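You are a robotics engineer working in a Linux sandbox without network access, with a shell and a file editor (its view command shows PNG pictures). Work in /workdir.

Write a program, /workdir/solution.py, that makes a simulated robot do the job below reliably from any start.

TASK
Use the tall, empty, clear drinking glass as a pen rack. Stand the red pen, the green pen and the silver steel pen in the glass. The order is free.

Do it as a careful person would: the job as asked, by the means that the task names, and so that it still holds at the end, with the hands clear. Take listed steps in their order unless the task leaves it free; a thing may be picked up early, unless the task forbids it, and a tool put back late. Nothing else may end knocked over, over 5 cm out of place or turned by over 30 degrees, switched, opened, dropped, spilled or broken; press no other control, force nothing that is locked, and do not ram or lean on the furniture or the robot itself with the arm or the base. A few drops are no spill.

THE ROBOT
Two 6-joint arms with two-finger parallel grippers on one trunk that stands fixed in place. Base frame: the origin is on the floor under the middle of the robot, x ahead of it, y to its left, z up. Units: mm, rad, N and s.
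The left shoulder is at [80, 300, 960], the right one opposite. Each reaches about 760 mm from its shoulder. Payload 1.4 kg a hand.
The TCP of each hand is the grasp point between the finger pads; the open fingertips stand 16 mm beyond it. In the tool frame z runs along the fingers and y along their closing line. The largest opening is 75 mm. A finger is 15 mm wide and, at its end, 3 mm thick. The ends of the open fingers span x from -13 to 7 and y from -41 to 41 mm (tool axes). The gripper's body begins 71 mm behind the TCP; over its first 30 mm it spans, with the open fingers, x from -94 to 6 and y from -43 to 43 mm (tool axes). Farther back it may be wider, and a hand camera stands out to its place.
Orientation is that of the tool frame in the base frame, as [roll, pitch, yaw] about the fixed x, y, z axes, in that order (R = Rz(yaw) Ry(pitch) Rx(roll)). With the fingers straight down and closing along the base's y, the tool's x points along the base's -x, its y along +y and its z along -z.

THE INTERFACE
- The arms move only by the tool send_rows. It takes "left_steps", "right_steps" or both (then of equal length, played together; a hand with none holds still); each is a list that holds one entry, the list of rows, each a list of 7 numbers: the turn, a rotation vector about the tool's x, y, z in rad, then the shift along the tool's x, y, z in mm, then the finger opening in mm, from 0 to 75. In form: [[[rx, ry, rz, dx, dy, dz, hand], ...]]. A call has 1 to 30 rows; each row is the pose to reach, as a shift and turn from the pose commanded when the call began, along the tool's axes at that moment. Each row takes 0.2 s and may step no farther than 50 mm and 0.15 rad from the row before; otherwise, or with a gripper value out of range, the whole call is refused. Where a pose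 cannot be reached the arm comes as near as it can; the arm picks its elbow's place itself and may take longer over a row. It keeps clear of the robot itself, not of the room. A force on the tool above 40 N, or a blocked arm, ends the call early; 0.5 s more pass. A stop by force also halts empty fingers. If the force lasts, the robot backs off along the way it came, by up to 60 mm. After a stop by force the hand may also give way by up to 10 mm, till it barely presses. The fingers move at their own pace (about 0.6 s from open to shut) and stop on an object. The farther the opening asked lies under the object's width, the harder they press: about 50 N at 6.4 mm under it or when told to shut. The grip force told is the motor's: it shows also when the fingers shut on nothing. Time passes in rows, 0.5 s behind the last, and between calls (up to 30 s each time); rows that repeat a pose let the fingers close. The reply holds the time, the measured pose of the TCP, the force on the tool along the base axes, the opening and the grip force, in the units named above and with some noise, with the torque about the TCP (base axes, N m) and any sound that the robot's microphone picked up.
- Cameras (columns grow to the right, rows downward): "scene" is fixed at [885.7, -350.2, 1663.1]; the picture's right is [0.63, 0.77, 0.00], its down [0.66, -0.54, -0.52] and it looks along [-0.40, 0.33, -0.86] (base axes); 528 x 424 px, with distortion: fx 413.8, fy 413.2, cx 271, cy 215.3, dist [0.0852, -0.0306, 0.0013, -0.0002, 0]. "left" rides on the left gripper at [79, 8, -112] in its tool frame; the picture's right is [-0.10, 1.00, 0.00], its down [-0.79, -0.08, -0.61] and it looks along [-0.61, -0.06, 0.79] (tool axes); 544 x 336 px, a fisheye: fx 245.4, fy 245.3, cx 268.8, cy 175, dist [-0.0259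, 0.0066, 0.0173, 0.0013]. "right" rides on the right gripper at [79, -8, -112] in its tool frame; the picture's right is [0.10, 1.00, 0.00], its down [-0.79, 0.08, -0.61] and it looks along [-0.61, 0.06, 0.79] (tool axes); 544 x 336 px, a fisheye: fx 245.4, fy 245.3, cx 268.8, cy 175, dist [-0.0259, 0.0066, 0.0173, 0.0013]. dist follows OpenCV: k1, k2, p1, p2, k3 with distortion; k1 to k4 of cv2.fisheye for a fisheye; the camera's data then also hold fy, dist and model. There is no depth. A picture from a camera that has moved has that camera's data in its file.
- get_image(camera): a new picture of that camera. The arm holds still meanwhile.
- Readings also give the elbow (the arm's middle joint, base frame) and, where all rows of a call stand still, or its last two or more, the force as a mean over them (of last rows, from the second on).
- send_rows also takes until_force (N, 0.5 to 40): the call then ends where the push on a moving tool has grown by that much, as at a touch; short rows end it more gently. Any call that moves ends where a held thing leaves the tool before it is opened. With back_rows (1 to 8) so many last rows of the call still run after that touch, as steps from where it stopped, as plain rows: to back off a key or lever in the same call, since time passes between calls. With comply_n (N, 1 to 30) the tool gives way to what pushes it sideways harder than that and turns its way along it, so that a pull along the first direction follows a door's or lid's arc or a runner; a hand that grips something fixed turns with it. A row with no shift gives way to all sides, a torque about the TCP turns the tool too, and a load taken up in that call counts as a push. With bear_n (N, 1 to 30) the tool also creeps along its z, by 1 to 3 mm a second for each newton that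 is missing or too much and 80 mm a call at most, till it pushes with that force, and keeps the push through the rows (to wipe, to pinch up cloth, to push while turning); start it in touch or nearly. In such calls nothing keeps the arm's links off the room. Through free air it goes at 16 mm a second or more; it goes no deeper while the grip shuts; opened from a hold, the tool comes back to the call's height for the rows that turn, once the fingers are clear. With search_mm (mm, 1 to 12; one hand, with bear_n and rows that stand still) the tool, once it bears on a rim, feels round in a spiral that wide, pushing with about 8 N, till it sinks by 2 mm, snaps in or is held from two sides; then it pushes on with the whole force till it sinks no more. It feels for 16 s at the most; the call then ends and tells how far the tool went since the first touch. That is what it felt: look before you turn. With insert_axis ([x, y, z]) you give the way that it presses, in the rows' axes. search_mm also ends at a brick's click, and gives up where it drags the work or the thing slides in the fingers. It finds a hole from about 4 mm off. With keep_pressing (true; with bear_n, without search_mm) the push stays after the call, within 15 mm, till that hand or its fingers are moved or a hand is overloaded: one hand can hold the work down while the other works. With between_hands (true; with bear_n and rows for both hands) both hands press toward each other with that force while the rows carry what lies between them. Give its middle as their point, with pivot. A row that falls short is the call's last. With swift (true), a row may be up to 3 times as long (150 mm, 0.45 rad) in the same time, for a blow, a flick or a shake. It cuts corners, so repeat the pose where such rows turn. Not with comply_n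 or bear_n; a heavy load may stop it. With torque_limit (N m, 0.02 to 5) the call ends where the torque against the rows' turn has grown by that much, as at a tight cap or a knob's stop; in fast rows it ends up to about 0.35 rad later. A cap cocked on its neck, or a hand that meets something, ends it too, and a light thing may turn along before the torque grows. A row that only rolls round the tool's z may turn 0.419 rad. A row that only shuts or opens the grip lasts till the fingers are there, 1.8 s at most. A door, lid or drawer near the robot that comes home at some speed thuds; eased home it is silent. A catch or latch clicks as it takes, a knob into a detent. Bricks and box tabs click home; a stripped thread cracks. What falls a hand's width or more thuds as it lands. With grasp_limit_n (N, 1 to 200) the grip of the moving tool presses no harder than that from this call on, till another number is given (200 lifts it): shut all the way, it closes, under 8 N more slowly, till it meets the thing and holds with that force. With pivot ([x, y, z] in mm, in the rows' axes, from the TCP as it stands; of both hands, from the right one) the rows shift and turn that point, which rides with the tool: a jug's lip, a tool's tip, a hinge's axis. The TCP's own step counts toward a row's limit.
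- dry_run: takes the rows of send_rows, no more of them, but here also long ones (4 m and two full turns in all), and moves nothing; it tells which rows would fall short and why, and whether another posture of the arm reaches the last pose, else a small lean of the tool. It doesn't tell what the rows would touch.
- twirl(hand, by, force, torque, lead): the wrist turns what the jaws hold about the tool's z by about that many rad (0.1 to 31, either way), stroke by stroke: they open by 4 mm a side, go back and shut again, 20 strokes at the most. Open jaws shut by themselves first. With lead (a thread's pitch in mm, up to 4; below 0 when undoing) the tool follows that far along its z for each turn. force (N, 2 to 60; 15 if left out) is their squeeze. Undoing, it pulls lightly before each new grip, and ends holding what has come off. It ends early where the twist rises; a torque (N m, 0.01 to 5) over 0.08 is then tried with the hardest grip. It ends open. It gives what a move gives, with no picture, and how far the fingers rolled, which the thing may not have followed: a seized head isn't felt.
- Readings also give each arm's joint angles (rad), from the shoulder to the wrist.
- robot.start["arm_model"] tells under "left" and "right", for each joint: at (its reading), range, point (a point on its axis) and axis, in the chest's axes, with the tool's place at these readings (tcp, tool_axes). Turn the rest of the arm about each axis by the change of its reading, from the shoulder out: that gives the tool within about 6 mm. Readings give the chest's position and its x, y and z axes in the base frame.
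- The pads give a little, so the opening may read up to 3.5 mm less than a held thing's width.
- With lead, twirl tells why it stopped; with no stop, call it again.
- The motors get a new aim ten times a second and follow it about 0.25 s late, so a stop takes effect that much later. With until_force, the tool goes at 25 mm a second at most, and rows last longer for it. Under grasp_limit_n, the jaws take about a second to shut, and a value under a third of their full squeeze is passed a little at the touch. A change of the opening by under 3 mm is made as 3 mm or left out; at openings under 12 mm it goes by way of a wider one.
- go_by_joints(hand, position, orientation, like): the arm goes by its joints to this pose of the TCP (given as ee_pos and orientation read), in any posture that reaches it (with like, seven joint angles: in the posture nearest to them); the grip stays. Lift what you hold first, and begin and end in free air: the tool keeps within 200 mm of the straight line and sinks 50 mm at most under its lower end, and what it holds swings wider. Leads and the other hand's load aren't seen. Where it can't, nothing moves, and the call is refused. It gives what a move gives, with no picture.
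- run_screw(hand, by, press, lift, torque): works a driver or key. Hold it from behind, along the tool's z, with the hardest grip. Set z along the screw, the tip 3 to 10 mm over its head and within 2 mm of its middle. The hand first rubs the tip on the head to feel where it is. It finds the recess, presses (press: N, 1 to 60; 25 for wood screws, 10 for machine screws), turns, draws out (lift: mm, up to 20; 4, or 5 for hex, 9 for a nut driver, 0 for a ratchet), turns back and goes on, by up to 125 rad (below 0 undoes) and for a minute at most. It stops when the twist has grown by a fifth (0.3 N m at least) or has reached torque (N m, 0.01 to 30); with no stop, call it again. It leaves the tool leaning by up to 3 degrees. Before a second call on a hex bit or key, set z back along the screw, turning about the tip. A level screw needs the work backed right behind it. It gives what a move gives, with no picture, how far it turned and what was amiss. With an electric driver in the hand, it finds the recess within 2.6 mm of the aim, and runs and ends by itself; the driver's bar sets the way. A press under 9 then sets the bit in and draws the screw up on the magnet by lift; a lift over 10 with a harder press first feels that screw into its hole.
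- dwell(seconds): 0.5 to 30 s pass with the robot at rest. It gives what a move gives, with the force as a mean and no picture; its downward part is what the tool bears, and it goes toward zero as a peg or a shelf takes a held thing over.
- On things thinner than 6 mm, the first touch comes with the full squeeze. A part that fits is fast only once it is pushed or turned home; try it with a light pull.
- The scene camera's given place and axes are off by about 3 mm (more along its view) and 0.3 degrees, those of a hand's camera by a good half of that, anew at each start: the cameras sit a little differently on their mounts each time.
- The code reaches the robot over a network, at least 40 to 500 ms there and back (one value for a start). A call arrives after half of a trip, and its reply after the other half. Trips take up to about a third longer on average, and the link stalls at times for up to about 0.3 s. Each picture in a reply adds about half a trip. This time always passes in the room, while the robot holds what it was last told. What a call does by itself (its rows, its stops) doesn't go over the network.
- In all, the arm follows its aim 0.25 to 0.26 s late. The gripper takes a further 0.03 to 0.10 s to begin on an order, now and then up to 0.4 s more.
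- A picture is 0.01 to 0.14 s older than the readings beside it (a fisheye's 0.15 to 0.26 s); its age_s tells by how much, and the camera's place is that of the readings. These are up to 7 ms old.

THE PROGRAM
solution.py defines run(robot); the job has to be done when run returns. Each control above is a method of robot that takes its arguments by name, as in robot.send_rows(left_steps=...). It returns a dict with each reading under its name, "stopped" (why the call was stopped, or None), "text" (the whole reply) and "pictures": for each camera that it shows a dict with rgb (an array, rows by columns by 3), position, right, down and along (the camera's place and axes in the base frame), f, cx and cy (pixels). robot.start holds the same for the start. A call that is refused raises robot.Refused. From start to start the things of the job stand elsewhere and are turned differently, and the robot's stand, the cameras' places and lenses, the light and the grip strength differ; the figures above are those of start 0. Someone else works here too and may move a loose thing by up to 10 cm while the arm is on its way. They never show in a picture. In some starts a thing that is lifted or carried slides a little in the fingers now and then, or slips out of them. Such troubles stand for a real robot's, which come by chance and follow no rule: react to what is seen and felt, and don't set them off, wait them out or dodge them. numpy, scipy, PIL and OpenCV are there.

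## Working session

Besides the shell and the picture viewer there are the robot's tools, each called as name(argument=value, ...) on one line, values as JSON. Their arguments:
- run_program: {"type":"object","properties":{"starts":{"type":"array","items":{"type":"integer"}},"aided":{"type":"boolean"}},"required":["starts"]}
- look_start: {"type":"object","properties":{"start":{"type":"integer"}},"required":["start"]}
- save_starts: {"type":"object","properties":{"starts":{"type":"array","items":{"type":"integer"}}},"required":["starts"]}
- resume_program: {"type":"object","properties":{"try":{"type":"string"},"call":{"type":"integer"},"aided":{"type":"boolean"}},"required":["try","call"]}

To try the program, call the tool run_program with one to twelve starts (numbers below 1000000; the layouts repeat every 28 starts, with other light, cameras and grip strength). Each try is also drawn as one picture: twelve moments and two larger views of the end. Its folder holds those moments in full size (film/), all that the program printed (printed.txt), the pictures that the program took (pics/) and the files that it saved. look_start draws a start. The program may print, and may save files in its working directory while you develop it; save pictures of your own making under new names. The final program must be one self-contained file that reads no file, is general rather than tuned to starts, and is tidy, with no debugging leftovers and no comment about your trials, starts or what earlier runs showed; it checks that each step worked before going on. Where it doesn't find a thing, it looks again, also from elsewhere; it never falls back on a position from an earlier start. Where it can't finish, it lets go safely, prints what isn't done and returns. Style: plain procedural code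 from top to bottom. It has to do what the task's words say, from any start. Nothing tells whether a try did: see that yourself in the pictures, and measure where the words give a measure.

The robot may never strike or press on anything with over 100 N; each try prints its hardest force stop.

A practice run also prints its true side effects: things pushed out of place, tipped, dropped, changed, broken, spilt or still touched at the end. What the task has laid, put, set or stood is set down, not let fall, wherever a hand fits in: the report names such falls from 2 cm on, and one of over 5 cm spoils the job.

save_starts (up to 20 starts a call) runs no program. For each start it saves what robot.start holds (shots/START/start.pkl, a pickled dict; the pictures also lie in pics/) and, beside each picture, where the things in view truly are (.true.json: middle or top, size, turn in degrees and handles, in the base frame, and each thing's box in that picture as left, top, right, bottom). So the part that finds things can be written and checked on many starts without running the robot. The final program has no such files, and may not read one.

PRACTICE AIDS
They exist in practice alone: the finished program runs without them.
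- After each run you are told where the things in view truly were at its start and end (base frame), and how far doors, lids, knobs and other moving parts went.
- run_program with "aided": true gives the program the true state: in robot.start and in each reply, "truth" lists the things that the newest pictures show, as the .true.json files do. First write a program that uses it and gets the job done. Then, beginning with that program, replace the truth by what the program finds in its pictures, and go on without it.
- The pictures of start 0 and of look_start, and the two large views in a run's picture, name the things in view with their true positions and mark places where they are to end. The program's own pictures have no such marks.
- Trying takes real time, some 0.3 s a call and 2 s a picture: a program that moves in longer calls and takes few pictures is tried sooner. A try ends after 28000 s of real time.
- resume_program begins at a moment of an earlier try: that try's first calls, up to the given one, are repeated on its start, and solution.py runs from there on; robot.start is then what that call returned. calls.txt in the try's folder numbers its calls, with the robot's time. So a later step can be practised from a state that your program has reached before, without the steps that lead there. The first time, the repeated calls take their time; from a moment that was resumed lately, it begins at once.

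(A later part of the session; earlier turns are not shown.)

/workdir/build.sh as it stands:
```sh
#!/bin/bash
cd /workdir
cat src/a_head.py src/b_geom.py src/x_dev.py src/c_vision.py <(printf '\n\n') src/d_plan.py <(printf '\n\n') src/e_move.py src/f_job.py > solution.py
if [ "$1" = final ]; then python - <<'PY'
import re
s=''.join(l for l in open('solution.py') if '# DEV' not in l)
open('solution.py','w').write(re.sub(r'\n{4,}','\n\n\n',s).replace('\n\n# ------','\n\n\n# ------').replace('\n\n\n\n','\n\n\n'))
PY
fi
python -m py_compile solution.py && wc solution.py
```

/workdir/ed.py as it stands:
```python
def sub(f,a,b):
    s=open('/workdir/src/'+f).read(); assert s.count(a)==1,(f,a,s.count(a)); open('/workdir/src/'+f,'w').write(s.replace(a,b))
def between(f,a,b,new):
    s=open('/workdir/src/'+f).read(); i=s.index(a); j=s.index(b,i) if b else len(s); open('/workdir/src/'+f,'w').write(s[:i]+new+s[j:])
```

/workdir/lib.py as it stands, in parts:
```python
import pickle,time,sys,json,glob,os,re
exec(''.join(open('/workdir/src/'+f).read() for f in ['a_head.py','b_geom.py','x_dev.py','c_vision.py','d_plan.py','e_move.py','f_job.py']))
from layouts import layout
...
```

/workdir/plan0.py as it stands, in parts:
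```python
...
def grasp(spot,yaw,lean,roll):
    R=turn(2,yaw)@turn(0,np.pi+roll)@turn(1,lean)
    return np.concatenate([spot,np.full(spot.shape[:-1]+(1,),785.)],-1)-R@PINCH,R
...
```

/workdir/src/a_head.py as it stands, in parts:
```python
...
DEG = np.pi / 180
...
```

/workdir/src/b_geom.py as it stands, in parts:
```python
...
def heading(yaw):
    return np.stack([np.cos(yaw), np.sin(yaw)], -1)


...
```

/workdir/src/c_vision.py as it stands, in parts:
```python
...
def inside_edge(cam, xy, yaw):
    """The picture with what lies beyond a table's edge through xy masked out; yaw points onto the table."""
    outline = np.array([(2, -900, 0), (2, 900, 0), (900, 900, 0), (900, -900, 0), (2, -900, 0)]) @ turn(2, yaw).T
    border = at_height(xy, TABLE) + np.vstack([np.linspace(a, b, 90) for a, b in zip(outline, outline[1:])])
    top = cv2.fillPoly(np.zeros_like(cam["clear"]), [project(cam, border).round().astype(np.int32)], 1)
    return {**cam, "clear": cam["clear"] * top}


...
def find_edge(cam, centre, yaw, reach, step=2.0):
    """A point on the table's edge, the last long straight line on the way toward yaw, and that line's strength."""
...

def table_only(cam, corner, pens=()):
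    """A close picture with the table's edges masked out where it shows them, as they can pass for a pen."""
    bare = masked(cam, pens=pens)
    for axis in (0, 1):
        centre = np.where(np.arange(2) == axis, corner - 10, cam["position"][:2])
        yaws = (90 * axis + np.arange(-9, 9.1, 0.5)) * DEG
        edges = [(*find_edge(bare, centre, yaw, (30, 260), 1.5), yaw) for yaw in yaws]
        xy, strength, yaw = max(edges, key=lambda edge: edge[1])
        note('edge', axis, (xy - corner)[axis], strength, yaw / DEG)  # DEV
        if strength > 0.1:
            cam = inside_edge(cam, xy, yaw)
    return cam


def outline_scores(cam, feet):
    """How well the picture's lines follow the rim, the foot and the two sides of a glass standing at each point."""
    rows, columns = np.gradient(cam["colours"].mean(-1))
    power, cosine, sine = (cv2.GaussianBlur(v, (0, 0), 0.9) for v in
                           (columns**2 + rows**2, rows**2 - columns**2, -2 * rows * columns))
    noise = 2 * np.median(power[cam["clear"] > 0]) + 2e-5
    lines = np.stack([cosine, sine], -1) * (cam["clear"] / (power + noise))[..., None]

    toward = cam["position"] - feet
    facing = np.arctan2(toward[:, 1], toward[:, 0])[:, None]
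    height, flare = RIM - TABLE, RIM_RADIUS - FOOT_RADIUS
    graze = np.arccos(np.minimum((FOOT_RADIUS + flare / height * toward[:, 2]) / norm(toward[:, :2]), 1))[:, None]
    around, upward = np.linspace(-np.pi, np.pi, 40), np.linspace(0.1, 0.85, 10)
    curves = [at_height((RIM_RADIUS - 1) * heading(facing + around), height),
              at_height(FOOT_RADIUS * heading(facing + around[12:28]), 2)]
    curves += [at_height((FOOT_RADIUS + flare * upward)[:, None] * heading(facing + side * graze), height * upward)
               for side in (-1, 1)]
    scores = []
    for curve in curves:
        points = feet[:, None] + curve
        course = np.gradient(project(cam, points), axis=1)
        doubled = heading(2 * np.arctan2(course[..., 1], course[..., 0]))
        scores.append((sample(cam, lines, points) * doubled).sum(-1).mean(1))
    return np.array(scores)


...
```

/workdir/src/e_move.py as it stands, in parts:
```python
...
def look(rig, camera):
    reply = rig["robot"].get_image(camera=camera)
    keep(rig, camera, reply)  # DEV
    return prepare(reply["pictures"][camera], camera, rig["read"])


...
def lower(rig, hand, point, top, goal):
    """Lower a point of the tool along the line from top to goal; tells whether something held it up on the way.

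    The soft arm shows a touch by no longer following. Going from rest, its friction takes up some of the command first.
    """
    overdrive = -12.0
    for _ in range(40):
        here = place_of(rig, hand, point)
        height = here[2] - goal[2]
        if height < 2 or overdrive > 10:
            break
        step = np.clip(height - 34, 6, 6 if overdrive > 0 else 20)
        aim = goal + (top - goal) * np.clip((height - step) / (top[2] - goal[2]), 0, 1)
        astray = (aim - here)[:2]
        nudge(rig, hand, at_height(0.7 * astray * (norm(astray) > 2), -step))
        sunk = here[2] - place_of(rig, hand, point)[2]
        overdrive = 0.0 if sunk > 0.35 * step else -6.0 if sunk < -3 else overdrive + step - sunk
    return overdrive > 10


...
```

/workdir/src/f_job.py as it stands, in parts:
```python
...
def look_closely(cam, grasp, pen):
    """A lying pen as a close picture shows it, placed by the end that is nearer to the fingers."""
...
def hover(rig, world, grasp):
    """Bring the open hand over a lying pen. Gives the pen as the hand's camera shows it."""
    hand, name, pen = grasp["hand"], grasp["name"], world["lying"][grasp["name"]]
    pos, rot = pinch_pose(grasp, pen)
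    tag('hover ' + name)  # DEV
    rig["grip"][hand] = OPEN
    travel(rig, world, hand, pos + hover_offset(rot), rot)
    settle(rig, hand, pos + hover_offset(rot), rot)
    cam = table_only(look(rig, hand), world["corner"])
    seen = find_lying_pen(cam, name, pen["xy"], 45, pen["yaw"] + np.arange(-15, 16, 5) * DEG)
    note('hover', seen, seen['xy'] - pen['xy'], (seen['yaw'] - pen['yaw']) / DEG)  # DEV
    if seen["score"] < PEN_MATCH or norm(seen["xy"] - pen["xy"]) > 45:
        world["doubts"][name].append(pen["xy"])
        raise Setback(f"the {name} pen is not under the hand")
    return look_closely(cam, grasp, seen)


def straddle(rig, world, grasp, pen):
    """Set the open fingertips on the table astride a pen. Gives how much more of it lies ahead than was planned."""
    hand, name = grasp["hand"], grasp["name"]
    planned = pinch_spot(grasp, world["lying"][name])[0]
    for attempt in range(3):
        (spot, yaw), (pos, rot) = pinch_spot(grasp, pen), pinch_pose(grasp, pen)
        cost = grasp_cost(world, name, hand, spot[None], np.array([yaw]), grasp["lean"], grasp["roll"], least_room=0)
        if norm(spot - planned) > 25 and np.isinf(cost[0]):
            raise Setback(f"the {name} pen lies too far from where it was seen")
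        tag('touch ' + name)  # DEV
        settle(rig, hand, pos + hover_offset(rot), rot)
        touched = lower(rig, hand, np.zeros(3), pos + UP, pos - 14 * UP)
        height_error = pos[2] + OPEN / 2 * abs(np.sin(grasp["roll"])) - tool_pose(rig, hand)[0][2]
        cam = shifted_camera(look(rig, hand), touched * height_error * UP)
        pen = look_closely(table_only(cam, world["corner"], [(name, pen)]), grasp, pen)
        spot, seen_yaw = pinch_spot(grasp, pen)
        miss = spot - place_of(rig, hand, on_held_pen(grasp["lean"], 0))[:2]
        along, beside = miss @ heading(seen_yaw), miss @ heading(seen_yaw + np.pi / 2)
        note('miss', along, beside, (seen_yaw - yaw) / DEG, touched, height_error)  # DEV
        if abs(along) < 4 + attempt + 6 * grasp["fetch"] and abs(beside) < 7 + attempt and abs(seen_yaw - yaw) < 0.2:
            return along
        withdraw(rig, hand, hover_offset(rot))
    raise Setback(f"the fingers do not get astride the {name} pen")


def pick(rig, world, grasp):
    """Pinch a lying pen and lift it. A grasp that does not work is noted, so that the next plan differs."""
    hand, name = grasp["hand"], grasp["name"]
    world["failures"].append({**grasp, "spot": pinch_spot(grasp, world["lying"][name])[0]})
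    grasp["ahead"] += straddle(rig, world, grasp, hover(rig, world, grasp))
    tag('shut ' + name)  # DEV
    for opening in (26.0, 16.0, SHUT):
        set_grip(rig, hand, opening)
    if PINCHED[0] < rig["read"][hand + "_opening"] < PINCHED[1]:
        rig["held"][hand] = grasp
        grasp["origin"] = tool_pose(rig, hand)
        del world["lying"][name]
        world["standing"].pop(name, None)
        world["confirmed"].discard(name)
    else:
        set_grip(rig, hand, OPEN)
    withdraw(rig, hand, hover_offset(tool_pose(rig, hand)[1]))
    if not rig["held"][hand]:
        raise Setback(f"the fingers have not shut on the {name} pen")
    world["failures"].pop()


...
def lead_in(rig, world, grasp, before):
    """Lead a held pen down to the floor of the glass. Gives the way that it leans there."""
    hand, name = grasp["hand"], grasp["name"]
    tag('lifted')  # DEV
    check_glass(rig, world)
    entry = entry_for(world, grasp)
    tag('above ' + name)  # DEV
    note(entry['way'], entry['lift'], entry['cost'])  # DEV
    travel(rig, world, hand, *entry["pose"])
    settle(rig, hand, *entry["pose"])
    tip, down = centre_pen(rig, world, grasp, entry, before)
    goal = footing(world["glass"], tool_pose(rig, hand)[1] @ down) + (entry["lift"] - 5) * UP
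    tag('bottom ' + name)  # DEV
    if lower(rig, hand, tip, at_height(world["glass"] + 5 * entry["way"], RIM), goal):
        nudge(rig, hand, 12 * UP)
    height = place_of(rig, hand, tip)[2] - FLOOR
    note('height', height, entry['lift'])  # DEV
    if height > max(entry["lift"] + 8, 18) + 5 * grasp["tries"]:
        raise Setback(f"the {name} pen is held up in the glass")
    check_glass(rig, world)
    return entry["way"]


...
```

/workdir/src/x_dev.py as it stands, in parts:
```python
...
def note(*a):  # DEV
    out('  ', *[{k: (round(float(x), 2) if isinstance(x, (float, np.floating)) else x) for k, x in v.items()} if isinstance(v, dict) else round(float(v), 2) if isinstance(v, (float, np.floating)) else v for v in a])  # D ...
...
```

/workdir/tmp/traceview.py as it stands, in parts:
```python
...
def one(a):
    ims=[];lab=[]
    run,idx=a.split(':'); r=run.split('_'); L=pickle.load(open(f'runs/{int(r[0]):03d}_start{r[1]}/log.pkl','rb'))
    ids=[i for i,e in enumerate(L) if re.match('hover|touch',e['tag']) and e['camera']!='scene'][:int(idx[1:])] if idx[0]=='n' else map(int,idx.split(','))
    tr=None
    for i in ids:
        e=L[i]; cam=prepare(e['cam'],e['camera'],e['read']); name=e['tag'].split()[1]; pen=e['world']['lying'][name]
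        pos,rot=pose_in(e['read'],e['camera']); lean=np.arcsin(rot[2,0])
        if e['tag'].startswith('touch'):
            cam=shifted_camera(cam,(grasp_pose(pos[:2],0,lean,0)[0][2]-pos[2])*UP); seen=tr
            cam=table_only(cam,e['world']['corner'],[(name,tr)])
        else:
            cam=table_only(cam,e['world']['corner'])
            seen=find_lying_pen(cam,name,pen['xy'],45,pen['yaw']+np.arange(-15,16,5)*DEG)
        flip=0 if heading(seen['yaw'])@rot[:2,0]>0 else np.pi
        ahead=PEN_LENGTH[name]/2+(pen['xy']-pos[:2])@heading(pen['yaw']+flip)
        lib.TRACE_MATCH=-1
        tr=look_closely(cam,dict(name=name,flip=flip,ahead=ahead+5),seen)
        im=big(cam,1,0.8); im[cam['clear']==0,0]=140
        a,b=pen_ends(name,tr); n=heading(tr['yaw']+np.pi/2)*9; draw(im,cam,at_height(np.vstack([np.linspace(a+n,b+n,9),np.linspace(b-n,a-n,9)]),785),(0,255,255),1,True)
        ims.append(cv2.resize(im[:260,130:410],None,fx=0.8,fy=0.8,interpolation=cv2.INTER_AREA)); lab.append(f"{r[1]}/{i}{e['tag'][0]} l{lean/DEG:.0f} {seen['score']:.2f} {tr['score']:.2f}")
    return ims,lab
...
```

View /workdir/tmp/m1.png

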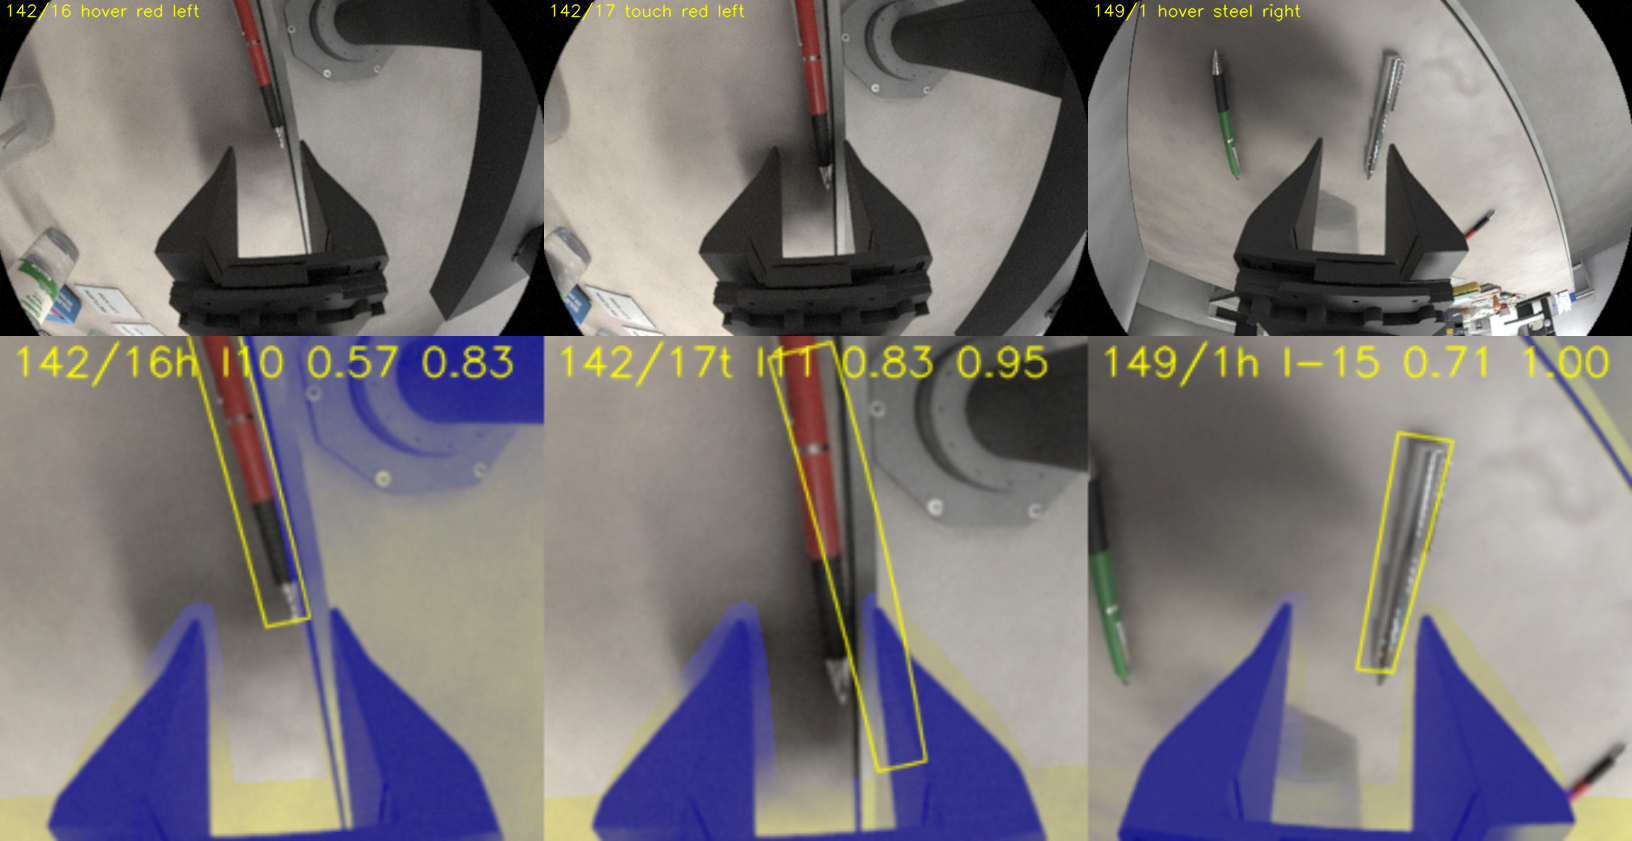

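```bash
cd /workdir && export OMP_NUM_THREADS=1 && python - <<'EOF'
from ed import *
between('c_vision.py','def table_only','def outline_scores','''def table_only(cam, edges, reach, sway):
    """A close picture with the table's edges, which can pass for a pen, masked out, and those edges as it shows them.

    Each edge is a point and the yaw that leads onto the table. It is sought within reach and sway of that.
    """
    shown = []
    for xy, yaw in edges:
        centre = cam["position"][:2] + heading(yaw) * ((xy - cam["position"][:2]) @ heading(yaw))
        yaws = yaw + np.arange(-sway, sway + 1e-6, 0.5 * DEG)
        (xy, strength), turned = max(((find_edge(cam, centre, y, (reach, 260), 1.5), y) for y in yaws), key=lambda e: e[0][1])
        note('edge', (xy - centre) @ heading(yaw), strength, turned / DEG)  # DEV
        shown.append((xy, turned) if strength > 0.1 else (centre - reach * heading(yaw), yaw))
    for edge in shown:
        cam = inside_edge(cam, *edge)
    return cam, shown


''')
sub('f_job.py','''    cam = table_only(look(rig, hand), world["corner"])
''','''    cam, edges = table_only(look(rig, hand), [(world["corner"] - 10, yaw) for yaw in (0, np.pi / 2)], 30, 9 * DEG)
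''')
sub('f_job.py','return look_closely(cam, grasp, seen)','return look_closely(cam, grasp, seen), edges')
sub('f_job.py','''Gives the pen as the hand's camera shows it.''','''Gives the pen and the table's edges as its camera shows them.''')
sub('f_job.py','def straddle(rig, world, grasp, pen):','def straddle(rig, world, grasp, pen, edges):')
sub('f_job.py','table_only(cam, world["corner"], [(name, pen)]), grasp, pen)','table_only(cam, edges, 9, 3 * DEG)[0], grasp, pen)')
sub('f_job.py','straddle(rig, world, grasp, hover(rig, world, grasp))','straddle(rig, world, grasp, *hover(rig, world, grasp))')
sub('e_move.py','''        overdrive = 0.0 if sunk > 0.35 * step else -6.0 if sunk < -3 else overdrive + step - sunk
''','''        if sunk > 0.35 * step or sunk < -3:
            overdrive = np.clip(min(step - sunk, sunk), -8, 0)
        else:
            overdrive = min(overdrive + step - sunk, max(overdrive, 0) + 6.5)
''')
sub('f_job.py','max(entry["lift"] + 8, 18) + 5 * grasp["tries"]','max(entry["lift"] + 8, 20) + 4 * grasp["tries"]')
s=open('tmp/traceview.py').read()
s=s.replace("cam=table_only(cam,e['world']['corner'],[(name,tr)])","cam=table_only(cam,edges,9,3*DEG)[0]").replace("cam=table_only(cam,e['world']['corner'])","cam,edges=table_only(cam,[(e['world']['corner']-10,y) for y in (0,np.pi/2)],30,9*DEG)")
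open('tmp/traceview.py','w').write(s)
EOF
python tmp/traceview.py 13_142:16,17 12_60:8,9,24,25,35,36,39,40 12_64:44,45,40,41,5,6 12_69:2,3,4,5,8,9,13,14,42,43 12_75:26,27,30,31 12_66:33,34,35 12_76:37,38 12_61:31,32,33,36,37
```

```text
(no output)
```

View /workdir/tmp/m1.png

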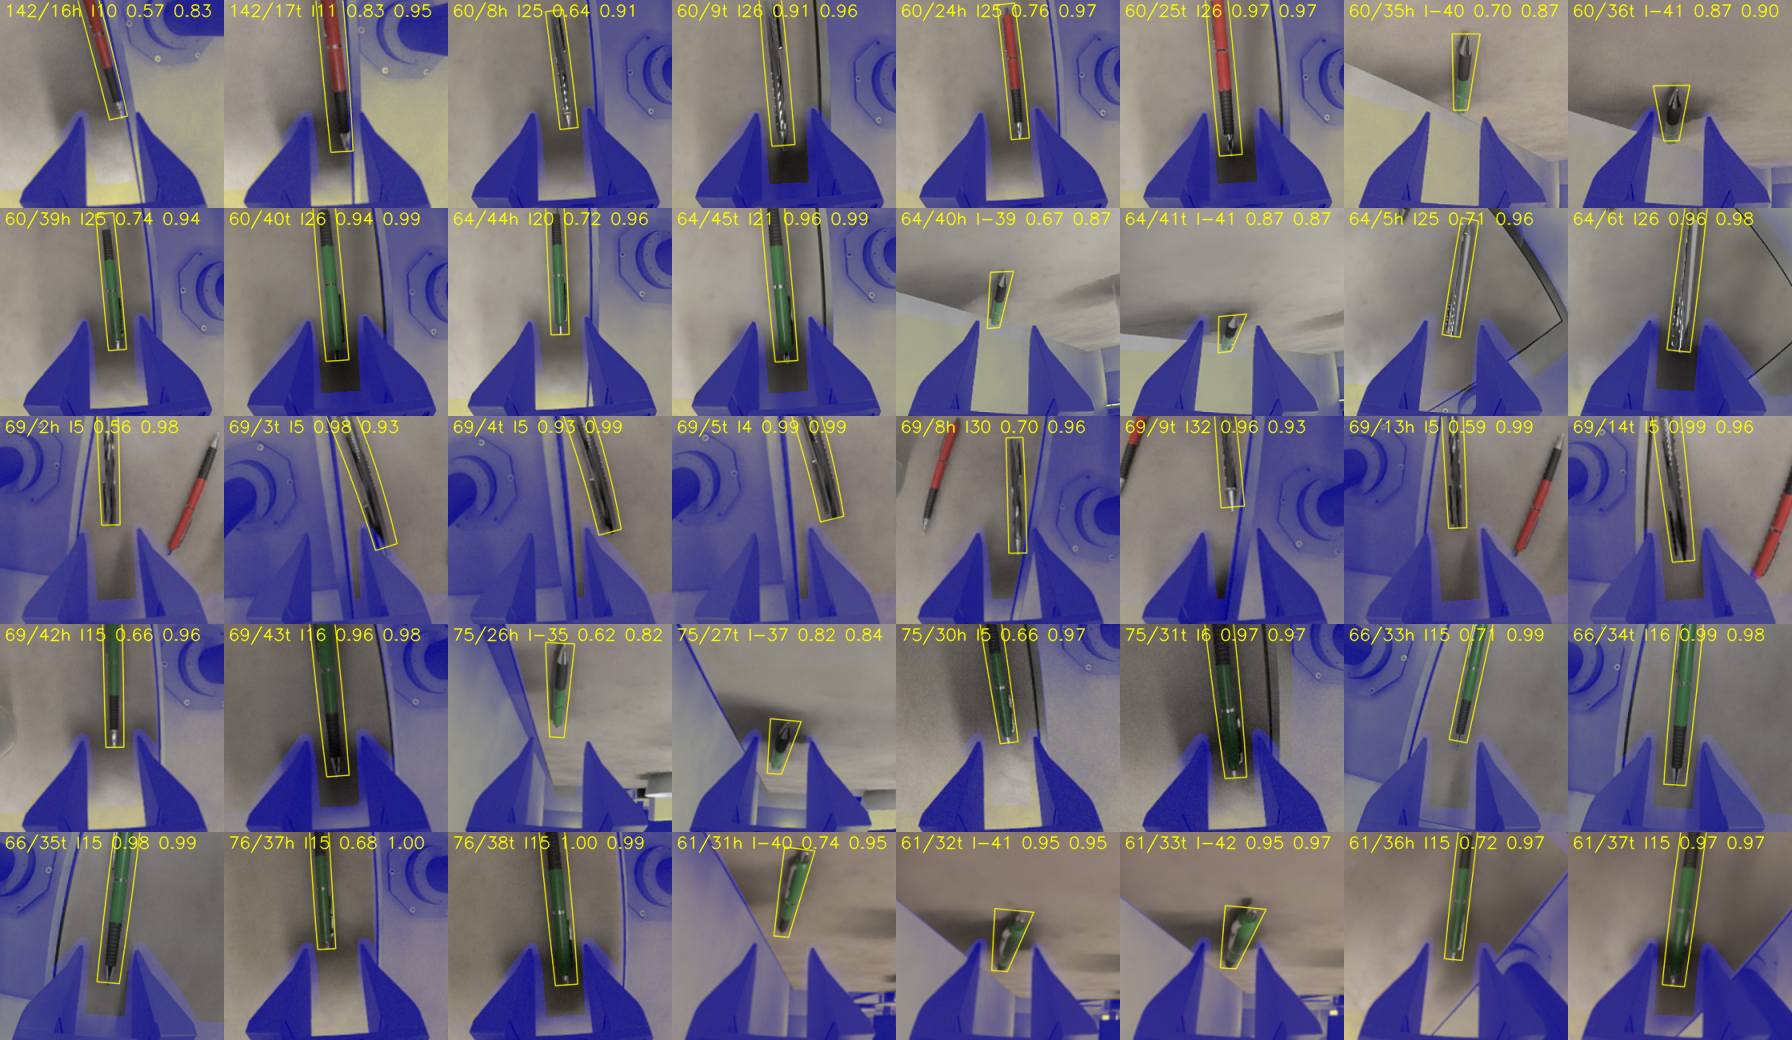

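```bash
cd /workdir && ./build.sh && cat > tmp/scores.py <<'EOF'
import sys,glob,re,numpy as np
np.set_printoptions(suppress=True,precision=2,linewidth=170)
T={r[-6:]:open(r+'/dev.txt').read() for a in sys.argv[1].split(',') for r in sorted(glob.glob(f'runs/{int(a):03d}_*'))}
def low(name,pat,f=lambda m:float(m),n=7,rev=False):
    V=sorted([(round(f(m),2),k.split('t')[-1]) for k,t in T.items() for m in re.findall(pat,t)],reverse=rev); print(name,len(V),' '.join(f'{v}@{k}' for v,k in V[:n]))
low('held min',r'held \[ *([-\d.]+) +([-\d.]+)',lambda m:min(map(float,m)))
low('held max',r'held \[ *([-\d.]+) +([-\d.]+)',lambda m:max(map(float,m)))
low('leans',r'leans ([\d.]+)\n +leans ([\d.]+)',lambda m:max(map(float,m)))
low('aimed',r'aimed \[.*\] \S+ (\S+) \S+'); low('aimed margin',r'aimed \[.*\] \S+ (\S+) (\S+)',lambda m:float(m[0])-float(m[1]))
low('trace',r"close .*'score': ([-\d.]+)"); low('hover',r"hover \{.*'score': ([-\d.]+)")
low('glass',r'glass \[.*\] ([\d.]+)\n'); low('glass check',r'glass ([\d.]+) \['); low('bottle',r'bottle \[[^\]]*\] ([-\d.]+)')
low('height',r'height ([-\d.]+)',rev=True)
low('Fz',r'F \[[^,]*, [^,]*, ([-\d.]+)\]',rev=True); low('Fxy',r'F \[([^,]*), ([^,]*),',lambda m:float(np.hypot(*map(float,m))),rev=True)
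print('lookouts',{k:t.count('-- lookout') for k,t in T.items() if '-- lookout' in t})
EOF
python tmp/scores.py 13
```

```text
 1299  8629 64868 solution.py
held min 84 0.4@142 0.41@150 0.44@143 0.46@142 0.46@144 0.47@144 0.47@147
held max 84 0.6@144 0.61@150 0.63@143 0.66@143 0.67@142 0.67@143 0.67@144
leans 36 0.78@140 0.78@142 0.82@144 0.87@147 0.92@145 0.93@149 0.94@140
aimed 40 0.36@151 0.4@149 0.42@150 0.45@143 0.47@142 0.49@142 0.49@147
aimed margin 40 0.06@151 0.08@147 0.12@141 0.13@149 0.14@150 0.15@144 0.15@144
trace 133 0.19@141 0.72@140 0.76@143 0.78@144 0.8@148 0.83@142 0.83@144
hover 66 0.28@150 0.48@144 0.49@148 0.52@142 0.53@151 0.55@145 0.55@147
glass 78 0.42@142 0.5@142 0.5@150 0.51@147 0.51@150 0.51@150 0.51@150
glass check 238 0.13@150 0.16@143 0.16@150 0.17@147 0.2@146 0.28@145 0.28@150
bottle 78 0.49@143 0.49@143 0.49@143 0.49@143 0.49@143 0.49@143 0.52@142
height 41 107.62@141 104.03@151 31.99@140 31.3@140 30.55@144 30.12@140 23.27@144
Fz 2391 12.6@142 12.5@142 11.2@147 11.1@147 10.9@146 10.8@144 10.7@147
Fxy 2391 18.39@144 18.21@144 18.12@148 17.18@144 17.13@144 17.12@144 16.75@144
lookouts {}
```

run_program(starts=[152,153,154,155,156,157,158,159,160,161,162,163], aided=true)

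```text
start 152: the program ran to its end; ended at 411 s after 277 calls; force stops 0; side effects: none; picture: runs/014_start152/film.png
truly, at the start (base frame, mm): pen middle [537.0, 325.0, 785.0], turned 43.0 degrees; drinking glass middle [628.0, 88.0, 838.0], turned -144.0 degrees; pen middle [654.0, -93.0, 785.0], turned -88.0 degrees; steel pen middle [470.0, -51.0, 785.0], turned -120.0 degrees; sponge middle [725.0, 615.0, 796.0]; foil pouch middle [730.0, 490.0, 782.0], turned -86.0 degrees
truly, at the end (base frame, mm): pen middle [612.0, 77.0, 854.0], turned -75.0 degrees; drinking glass middle [627.0, 89.0, 838.0], turned -143.0 degrees; pen middle [614.0, 93.0, 855.0], turned 4.0 degrees; steel pen middle [633.0, 86.0, 844.0], turned 79.0 degrees; lid middle [720.0, 250.0, 990.0], turned -90.0 degrees; water bottle middle [720.0, 250.0, 886.0], turned -90.0 degrees
truly, parts that move: sealer arm turns from 0 (shut) to 24 (open) degrees: -0 at the start, -0 to -0 on the way, -0 at the end; top bench pedestal drawer slides from 0 (shut) to 455 (open) mm: 0 at the start, 0 to 0 on the way, 0 at the end
The steel pen stands in the glass.
The red pen stands in the glass.
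The green pen stands in the glass.

start 153: the program ran to its end; ended at 302 s after 225 calls; force stops 0; side effects: none; picture: runs/014_start153/film.png
truly, at the start (base frame, mm): pen middle [514.0, 93.0, 785.0], turned 85.0 degrees; drinking glass middle [592.0, 106.0, 838.0], turned -91.0 degrees; pen middle [608.0, -134.0, 785.0], turned 16.0 degrees; steel pen middle [425.0, 107.0, 785.0], turned 102.0 degrees; water bottle middle [720.0, 200.0, 886.0], turned -90.0 degrees; foil pouch middle [730.0, 330.0, 782.0], turned -95.0 degrees; lid middle [720.0, 200.0, 990.0], turned -90.0 degrees; foil pouch middle [730.0, 440.0, 782.0], turned -86.0 degrees; sponge middle [725.0, 565.0, 796.0]
truly, at the end (base frame, mm): pen middle [584.0, 126.0, 858.0], turned 141.0 degrees; drinking glass middle [592.0, 106.0, 838.0], turned -91.0 degrees; pen middle [573.0, 109.0, 858.0], turned 176.0 degrees; steel pen middle [612.0, 108.0, 850.0], turned -164.0 degrees
truly, parts that move: sealer arm turns from 0 (shut) to 24 (open) degrees: -0 at the start, -0 to -0 on the way, -0 at the end
The steel pen stands in the glass.
The red pen stands in the glass.
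The green pen stands in the glass.

start 154: the program ran to its end; ended at 355 s after 253 calls; force stops 0; side effects: none; picture: runs/014_start154/film.png
truly, at the start (base frame, mm): pen middle [495.0, 234.0, 785.0], turned 54.0 degrees; drinking glass middle [582.0, 51.0, 838.0], turned 76.0 degrees; pen middle [545.0, -136.0, 785.0], turned -86.0 degrees; steel pen middle [439.0, -86.0, 785.0], turned 121.0 degrees; water bottle middle [670.0, 250.0, 886.0], turned -90.0 degrees; lid middle [670.0, 250.0, 990.0], turned -90.0 degrees; foil pouch middle [680.0, 380.0, 782.0], turned -95.0 degrees; foil pouch middle [680.0, 490.0, 782.0], turned -86.0 degrees; sponge middle [675.0, 615.0, 796.0]
truly, at the end (base frame, mm): pen middle [572.0, 32.0, 858.0], turned 41.0 degrees; drinking glass middle [581.0, 51.0, 838.0], turned 76.0 degrees; pen middle [561.0, 52.0, 857.0], turned -178.0 degrees; steel pen middle [602.0, 51.0, 850.0], turned 170.0 degrees; lid middle [670.0, 250.0, 990.0], turned -90.0 degrees; water bottle middle [670.0, 250.0, 886.0], turned -90.0 degrees; foil pouch middle [680.0, 380.0, 782.0], turned -95.0 degrees; foil pouch middle [680.0, 490.0, 782.0], turned -86.0 degrees
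truly, parts that move: sealer arm turns from 0 (shut) to 24 (open) degrees: -0 at the start, -0 to -0 on the way, -0 at the end
Starting afresh: the red pen is not seen between the fingers
Starting afresh: the pen has slipped out of the left hand
The steel pen stands in the glass.
The red pen stands in the glass.
The green pen stands in the glass.

start 155: the program ran to its end; ended at 497 s after 307 calls; force stops 0; side effects: none; picture: runs/014_start155/film.png
truly, at the start (base frame, mm): pen middle [522.0, 167.0, 785.0], turned 115.0 degrees; drinking glass middle [649.0, -13.0, 838.0], turned 121.0 degrees; pen middle [464.0, -100.0, 785.0], turned -86.0 degrees; steel pen middle [409.0, 152.0, 785.0], turned -175.0 degrees; water bottle middle [670.0, 250.0, 886.0], turned -90.0 degrees; lid middle [670.0, 250.0, 990.0], turned -90.0 degrees; foil pouch middle [680.0, 380.0, 782.0], turned -95.0 degrees; foil pouch middle [680.0, 490.0, 782.0], turned -86.0 degrees; sponge middle [675.0, 615.0, 796.0]
truly, at the end (base frame, mm): pen middle [631.0, -1.0, 857.0], turned -19.0 degrees; drinking glass middle [648.0, -13.0, 838.0], turned 123.0 degrees; pen middle [627.0, -22.0, 859.0], turned -164.0 degrees; steel pen middle [669.0, -15.0, 850.0], turned -1.0 degrees; lid middle [670.0, 250.0, 990.0], turned -90.0 degrees; water bottle middle [670.0, 250.0, 886.0], turned -90.0 degrees; foil pouch middle [680.0, 380.0, 782.0], turned -95.0 degrees; foil pouch middle [680.0, 490.0, 782.0], turned -86.0 degrees
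truly, parts that move: sealer arm turns from 0 (shut) to 24 (open) degrees: -0 at the start, -0 to -0 on the way, -0 at the end
Starting afresh: the steel pen is not under the hand
Once more: the pen has slipped out of the right hand
Starting afresh: the pen has slipped out of the right hand
Starting afresh: the pen has slipped out of the right hand
The steel pen stands in the glass.
The red pen stands in the glass.
The green pen stands in the glass.

start 156: the program ran to its end; ended at 324 s after 207 calls; force stops 0; side effects: none; picture: runs/014_start156/film.png
truly, at the start (base frame, mm): pen middle [494.0, 355.0, 785.0], turned 12.0 degrees; drinking glass middle [603.0, -60.0, 838.0], turned -129.0 degrees; pen middle [505.0, -56.0, 785.0], turned 98.0 degrees; steel pen middle [434.0, 44.0, 785.0], turned -105.0 degrees; water bottle middle [720.0, 250.0, 886.0], turned -90.0 degrees; lid middle [720.0, 250.0, 990.0], turned -90.0 degrees; foil pouch middle [730.0, 380.0, 782.0], turned -95.0 degrees; foil pouch middle [730.0, 490.0, 782.0], turned -86.0 degrees
truly, at the end (base frame, mm): pen middle [590.0, -47.0, 857.0], turned -27.0 degrees; drinking glass middle [604.0, -59.0, 838.0], turned -127.0 degrees; pen middle [588.0, -68.0, 857.0], turned 14.0 degrees; steel pen middle [607.0, -56.0, 844.0], turned -65.0 degrees; lid middle [720.0, 250.0, 990.0], turned -90.0 degrees; water bottle middle [720.0, 250.0, 886.0], turned -90.0 degrees
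truly, parts that move: top bench pedestal drawer slides from 0 (shut) to 455 (open) mm: 0 at the start, 0 to 0 on the way, 0 at the end
The steel pen stands in the glass.
The red pen stands in the glass.
The green pen stands in the glass.

start 157: the program ran to its end; ended at 443 s after 292 calls; force stops 0; side effects: none; picture: runs/014_start157/film.png
truly, at the start (base frame, mm): pen middle [481.0, 213.0, 785.0], turned 148.0 degrees; drinking glass middle [679.0, -91.0, 838.0], turned 55.0 degrees; pen middle [541.0, -125.0, 785.0], turned -177.0 degrees; steel pen middle [518.0, 9.0, 785.0], turned -159.0 degrees; water bottle middle [720.0, 200.0, 886.0], turned -90.0 degrees; foil pouch middle [730.0, 330.0, 782.0], turned -95.0 degrees; lid middle [720.0, 200.0, 990.0], turned -90.0 degrees; foil pouch middle [730.0, 440.0, 782.0], turned -86.0 degrees; sponge middle [725.0, 565.0, 796.0]
truly, at the end (base frame, mm): pen middle [661.0, -103.0, 857.0], turned 16.0 degrees; drinking glass middle [678.0, -90.0, 838.0], turned 54.0 degrees; pen middle [661.0, -83.0, 858.0], turned 167.0 degrees; steel pen middle [677.0, -78.0, 846.0], turned 147.0 degrees
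truly, parts that move: top bench pedestal drawer slides from 0 (shut) to 455 (open) mm: 0 at the start, 0 to 0 on the way, 0 at the end
The steel pen stands in the glass.
The red pen stands in the glass.
The green pen stands in the glass.

start 158: the program ran to its end; ended at 335 s after 264 calls; force stops 0; side effects: none; picture: runs/014_start158/film.png
truly, at the start (base frame, mm): pen middle [602.0, 144.0, 785.0], turned 32.0 degrees; drinking glass middle [711.0, -10.0, 838.0], turned 40.0 degrees; pen middle [627.0, -105.0, 785.0], turned -9.0 degrees; steel pen middle [452.0, -73.0, 785.0], turned 125.0 degrees; water bottle middle [720.0, 200.0, 886.0], turned -90.0 degrees; foil pouch middle [730.0, 330.0, 782.0], turned -95.0 degrees; lid middle [720.0, 200.0, 990.0], turned -90.0 degrees; foil pouch middle [730.0, 440.0, 782.0], turned -86.0 degrees; sponge middle [725.0, 565.0, 796.0]
truly, at the end (base frame, mm): pen middle [705.0, -29.0, 858.0], turned -126.0 degrees; drinking glass middle [710.0, -10.0, 838.0], turned 40.0 degrees; pen middle [693.0, -14.0, 857.0], turned 26.0 degrees; steel pen middle [718.0, -9.0, 844.0], turned 111.0 degrees
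truly, parts that move: sealer arm turns from 0 (shut) to 24 (open) degrees: -0 at the start, -0 to -0 on the way, -0 at the end
Once more: the steel pen does not come to the middle of the glass
The steel pen stands in the glass.
The red pen stands in the glass.
The green pen stands in the glass.

start 159: the program ran to its end; ended at 251 s after 142 calls; force stops 0; side effects: none; picture: runs/014_start159/film.png
truly, at the start (base frame, mm): pen middle [577.0, 246.0, 785.0], turned 109.0 degrees; drinking glass middle [728.0, 104.0, 838.0], turned -161.0 degrees; pen middle [659.0, -161.0, 785.0], turned 177.0 degrees; steel pen middle [575.0, 10.0, 785.0], turned -152.0 degrees; water bottle middle [770.0, 250.0, 886.0], turned -90.0 degrees; lid middle [770.0, 250.0, 990.0], turned -90.0 degrees; foil pouch middle [780.0, 380.0, 782.0], turned -95.0 degrees; foil pouch middle [780.0, 490.0, 782.0], turned -86.0 degrees
truly, at the end (base frame, mm): pen middle [740.0, 103.0, 859.0], turned -164.0 degrees; drinking glass middle [728.0, 104.0, 838.0], turned -162.0 degrees; pen middle [659.0, -161.0, 785.0], turned 177.0 degrees; steel pen middle [719.0, 108.0, 847.0], turned -177.0 degrees
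truly, parts that move: sealer arm turns from 0 (shut) to 24 (open) degrees: -0 at the start, -0 to -0 on the way, -0 at the end; top bench pedestal drawer slides from 0 (shut) to 455 (open) mm: 0 at the start, 0 to 0 on the way, 0 at the end
Starting afresh: no pen lies within reach
Starting afresh: no pen lies within reach
Starting afresh: no pen lies within reach
Starting afresh: no pen lies within reach
Starting afresh: no pen lies within reach
Starting afresh: no pen lies within reach
Starting afresh: no pen lies within reach
Not done: the steel pen is not seen standing in the glass.
The red pen stands in the glass.
Not done: the green pen is not seen standing in the glass.

start 160: the program ran to its end; ended at 393 s after 307 calls; force stops 0; side effects: none; picture: runs/014_start160/film.png
truly, at the start (base frame, mm): pen middle [566.0, 14.0, 785.0], turned 15.0 degrees; drinking glass middle [710.0, 32.0, 838.0], turned -61.0 degrees; pen middle [695.0, -224.0, 785.0], turned -145.0 degrees; steel pen middle [589.0, -80.0, 785.0], turned 177.0 degrees; foil pouch middle [780.0, 280.0, 782.0], turned -95.0 degrees; water bottle middle [770.0, 150.0, 886.0], turned -90.0 degrees; foil pouch middle [780.0, 390.0, 782.0], turned -86.0 degrees; lid middle [770.0, 150.0, 990.0], turned -90.0 degrees; sponge middle [775.0, 515.0, 796.0]
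truly, at the end (base frame, mm): pen middle [702.0, 51.0, 858.0], turned -54.0 degrees; drinking glass middle [710.0, 33.0, 838.0], turned -61.0 degrees; pen middle [694.0, 26.0, 856.0], turned 0.0 degrees; steel pen middle [730.0, 39.0, 850.0], turned 22.0 degrees
truly, parts that move: sealer arm turns from 0 (shut) to 24 (open) degrees: -0 at the start, -0 to -0 on the way, -0 at the end; top bench pedestal drawer slides from 0 (shut) to 455 (open) mm: 0 at the start, 0 to 0 on the way, 0 at the end
The steel pen stands in the glass.
The red pen stands in the glass.
The green pen stands in the glass.

start 161: the program ran to its end; ended at 743 s after 544 calls; force stops 0; side effects: none; picture: runs/014_start161/film.png
truly, at the start (base frame, mm): pen middle [569.0, 335.0, 785.0], turned 175.0 degrees; drinking glass middle [775.0, 114.0, 838.0], turned 12.0 degrees; pen middle [587.0, -73.0, 785.0], turned 20.0 degrees; steel pen middle [560.0, 172.0, 785.0], turned -29.0 degrees
truly, at the end (base frame, mm): pen middle [766.0, 99.0, 853.0], turned 177.0 degrees; drinking glass middle [775.0, 114.0, 838.0], turned 12.0 degrees; pen middle [759.0, 110.0, 855.0], turned 163.0 degrees; steel pen middle [774.0, 123.0, 844.0], turned -9.0 degrees
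truly, parts that move: sealer arm turns from 0 (shut) to 24 (open) degrees: -0 at the start, -0 to -0 on the way, -0 at the end; top bench pedestal drawer slides from 0 (shut) to 455 (open) mm: 0 at the start, 0 to 0 on the way, 0 at the end
Starting afresh: the steel pen is not seen between the fingers
Once more: the steel pen is held up in the glass
Starting afresh: the left hand was stopped: stopped in row 15 (left hand): the arm was blocked; the commanded pose is now the measured one
Once more: the left hand was stopped: stopped in row 1 (left hand): the arm was blocked; the commanded pose is now the measured one
Once more: the left hand was stopped: stopped in row 4 (left hand): the arm was blocked; the commanded pose is now the measured one
Once more: the left hand was stopped: stopped in row 1 (left hand): the arm was blocked; the commanded pose is now the measured one
Starting afresh: the steel pen does not go into the glass
Once more: the steel pen is held up in the glass
Starting afresh: the left hand was stopped: stopped in row 15 (left hand): the arm was blocked; the commanded pose is now the measured one
Once more: the pen has slipped out of the left hand
Starting afresh: the pen has slipped out of the left hand
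The steel pen stands in the glass.
The red pen stands in the glass.
The green pen stands in the glass.

start 162: the program ran to its end; ended at 255 s after 164 calls; force stops 0; side effects: none; picture: runs/014_start162/film.png
truly, at the start (base frame, mm): pen middle [386.0, 121.0, 785.0], turned 113.0 degrees; drinking glass middle [672.0, -37.0, 838.0], turned -137.0 degrees; pen middle [475.0, -231.0, 785.0], turned -10.0 degrees; steel pen middle [407.0, -135.0, 785.0], turned -59.0 degrees; foil pouch middle [680.0, 280.0, 782.0], turned -95.0 degrees; water bottle middle [670.0, 150.0, 886.0], turned -90.0 degrees; foil pouch middle [680.0, 390.0, 782.0], turned -86.0 degrees; lid middle [670.0, 150.0, 990.0], turned -90.0 degrees; sponge middle [675.0, 515.0, 796.0]; beaker middle [820.0, 430.0, 841.0], turned -90.0 degrees
truly, at the end (base frame, mm): pen middle [667.0, -47.0, 852.0], turned 3.0 degrees; drinking glass middle [672.0, -38.0, 838.0], turned -137.0 degrees; pen middle [680.0, -30.0, 858.0], turned 72.0 degrees; steel pen middle [674.0, -22.0, 847.0], turned 146.0 degrees; foil pouch middle [680.0, 390.0, 782.0], turned -86.0 degrees; sponge middle [675.0, 515.0, 796.0]; foil pouch middle [680.0, 280.0, 782.0], turned -95.0 degrees; lid middle [670.0, 150.0, 990.0], turned -90.0 degrees; water bottle middle [670.0, 150.0, 886.0], turned -90.0 degrees
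truly, parts that move: sealer arm turns from 0 (shut) to 24 (open) degrees: -0 at the start, -0 to -0 on the way, -0 at the end
The steel pen stands in the glass.
The red pen stands in the glass.
The green pen stands in the glass.

start 163: the program ran to its end; ended at 478 s after 288 calls; force stops 0; side effects: none; picture: runs/014_start163/film.png
truly, at the start (base frame, mm): pen middle [484.0, 289.0, 785.0], turned 153.0 degrees; drinking glass middle [706.0, -42.0, 838.0], turned -72.0 degrees; pen middle [508.0, -115.0, 785.0], turned 156.0 degrees; steel pen middle [450.0, -7.0, 785.0], turned 73.0 degrees; water bottle middle [670.0, 200.0, 886.0], turned -90.0 degrees; foil pouch middle [680.0, 330.0, 782.0], turned -95.0 degrees; lid middle [670.0, 200.0, 990.0], turned -90.0 degrees; foil pouch middle [680.0, 440.0, 782.0], turned -86.0 degrees; sponge middle [675.0, 565.0, 796.0]
truly, at the end (base frame, mm): pen middle [732.0, -49.0, 859.0], turned 147.0 degrees; drinking glass middle [708.0, -43.0, 838.0], turned -74.0 degrees; pen middle [698.0, -58.0, 857.0], turned -140.0 degrees; steel pen middle [699.0, -26.0, 850.0], turned 129.0 degrees; lid middle [670.0, 200.0, 990.0], turned -90.0 degrees; foil pouch middle [680.0, 440.0, 782.0], turned -86.0 degrees; foil pouch middle [680.0, 330.0, 782.0], turned -95.0 degrees; water bottle middle [670.0, 200.0, 886.0], turned -90.0 degrees; sponge middle [675.0, 565.0, 796.0]
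truly, parts that move: sealer arm turns from 0 (shut) to 24 (open) degrees: -0 at the start, -0 to -0 on the way, -0 at the end
Starting afresh: the steel pen is not under the hand
Once more: the pen has slipped out of the right hand
Starting afresh: the pen has slipped out of the right hand
The steel pen stands in the glass.
The red pen stands in the glass.
The green pen stands in the glass.
```

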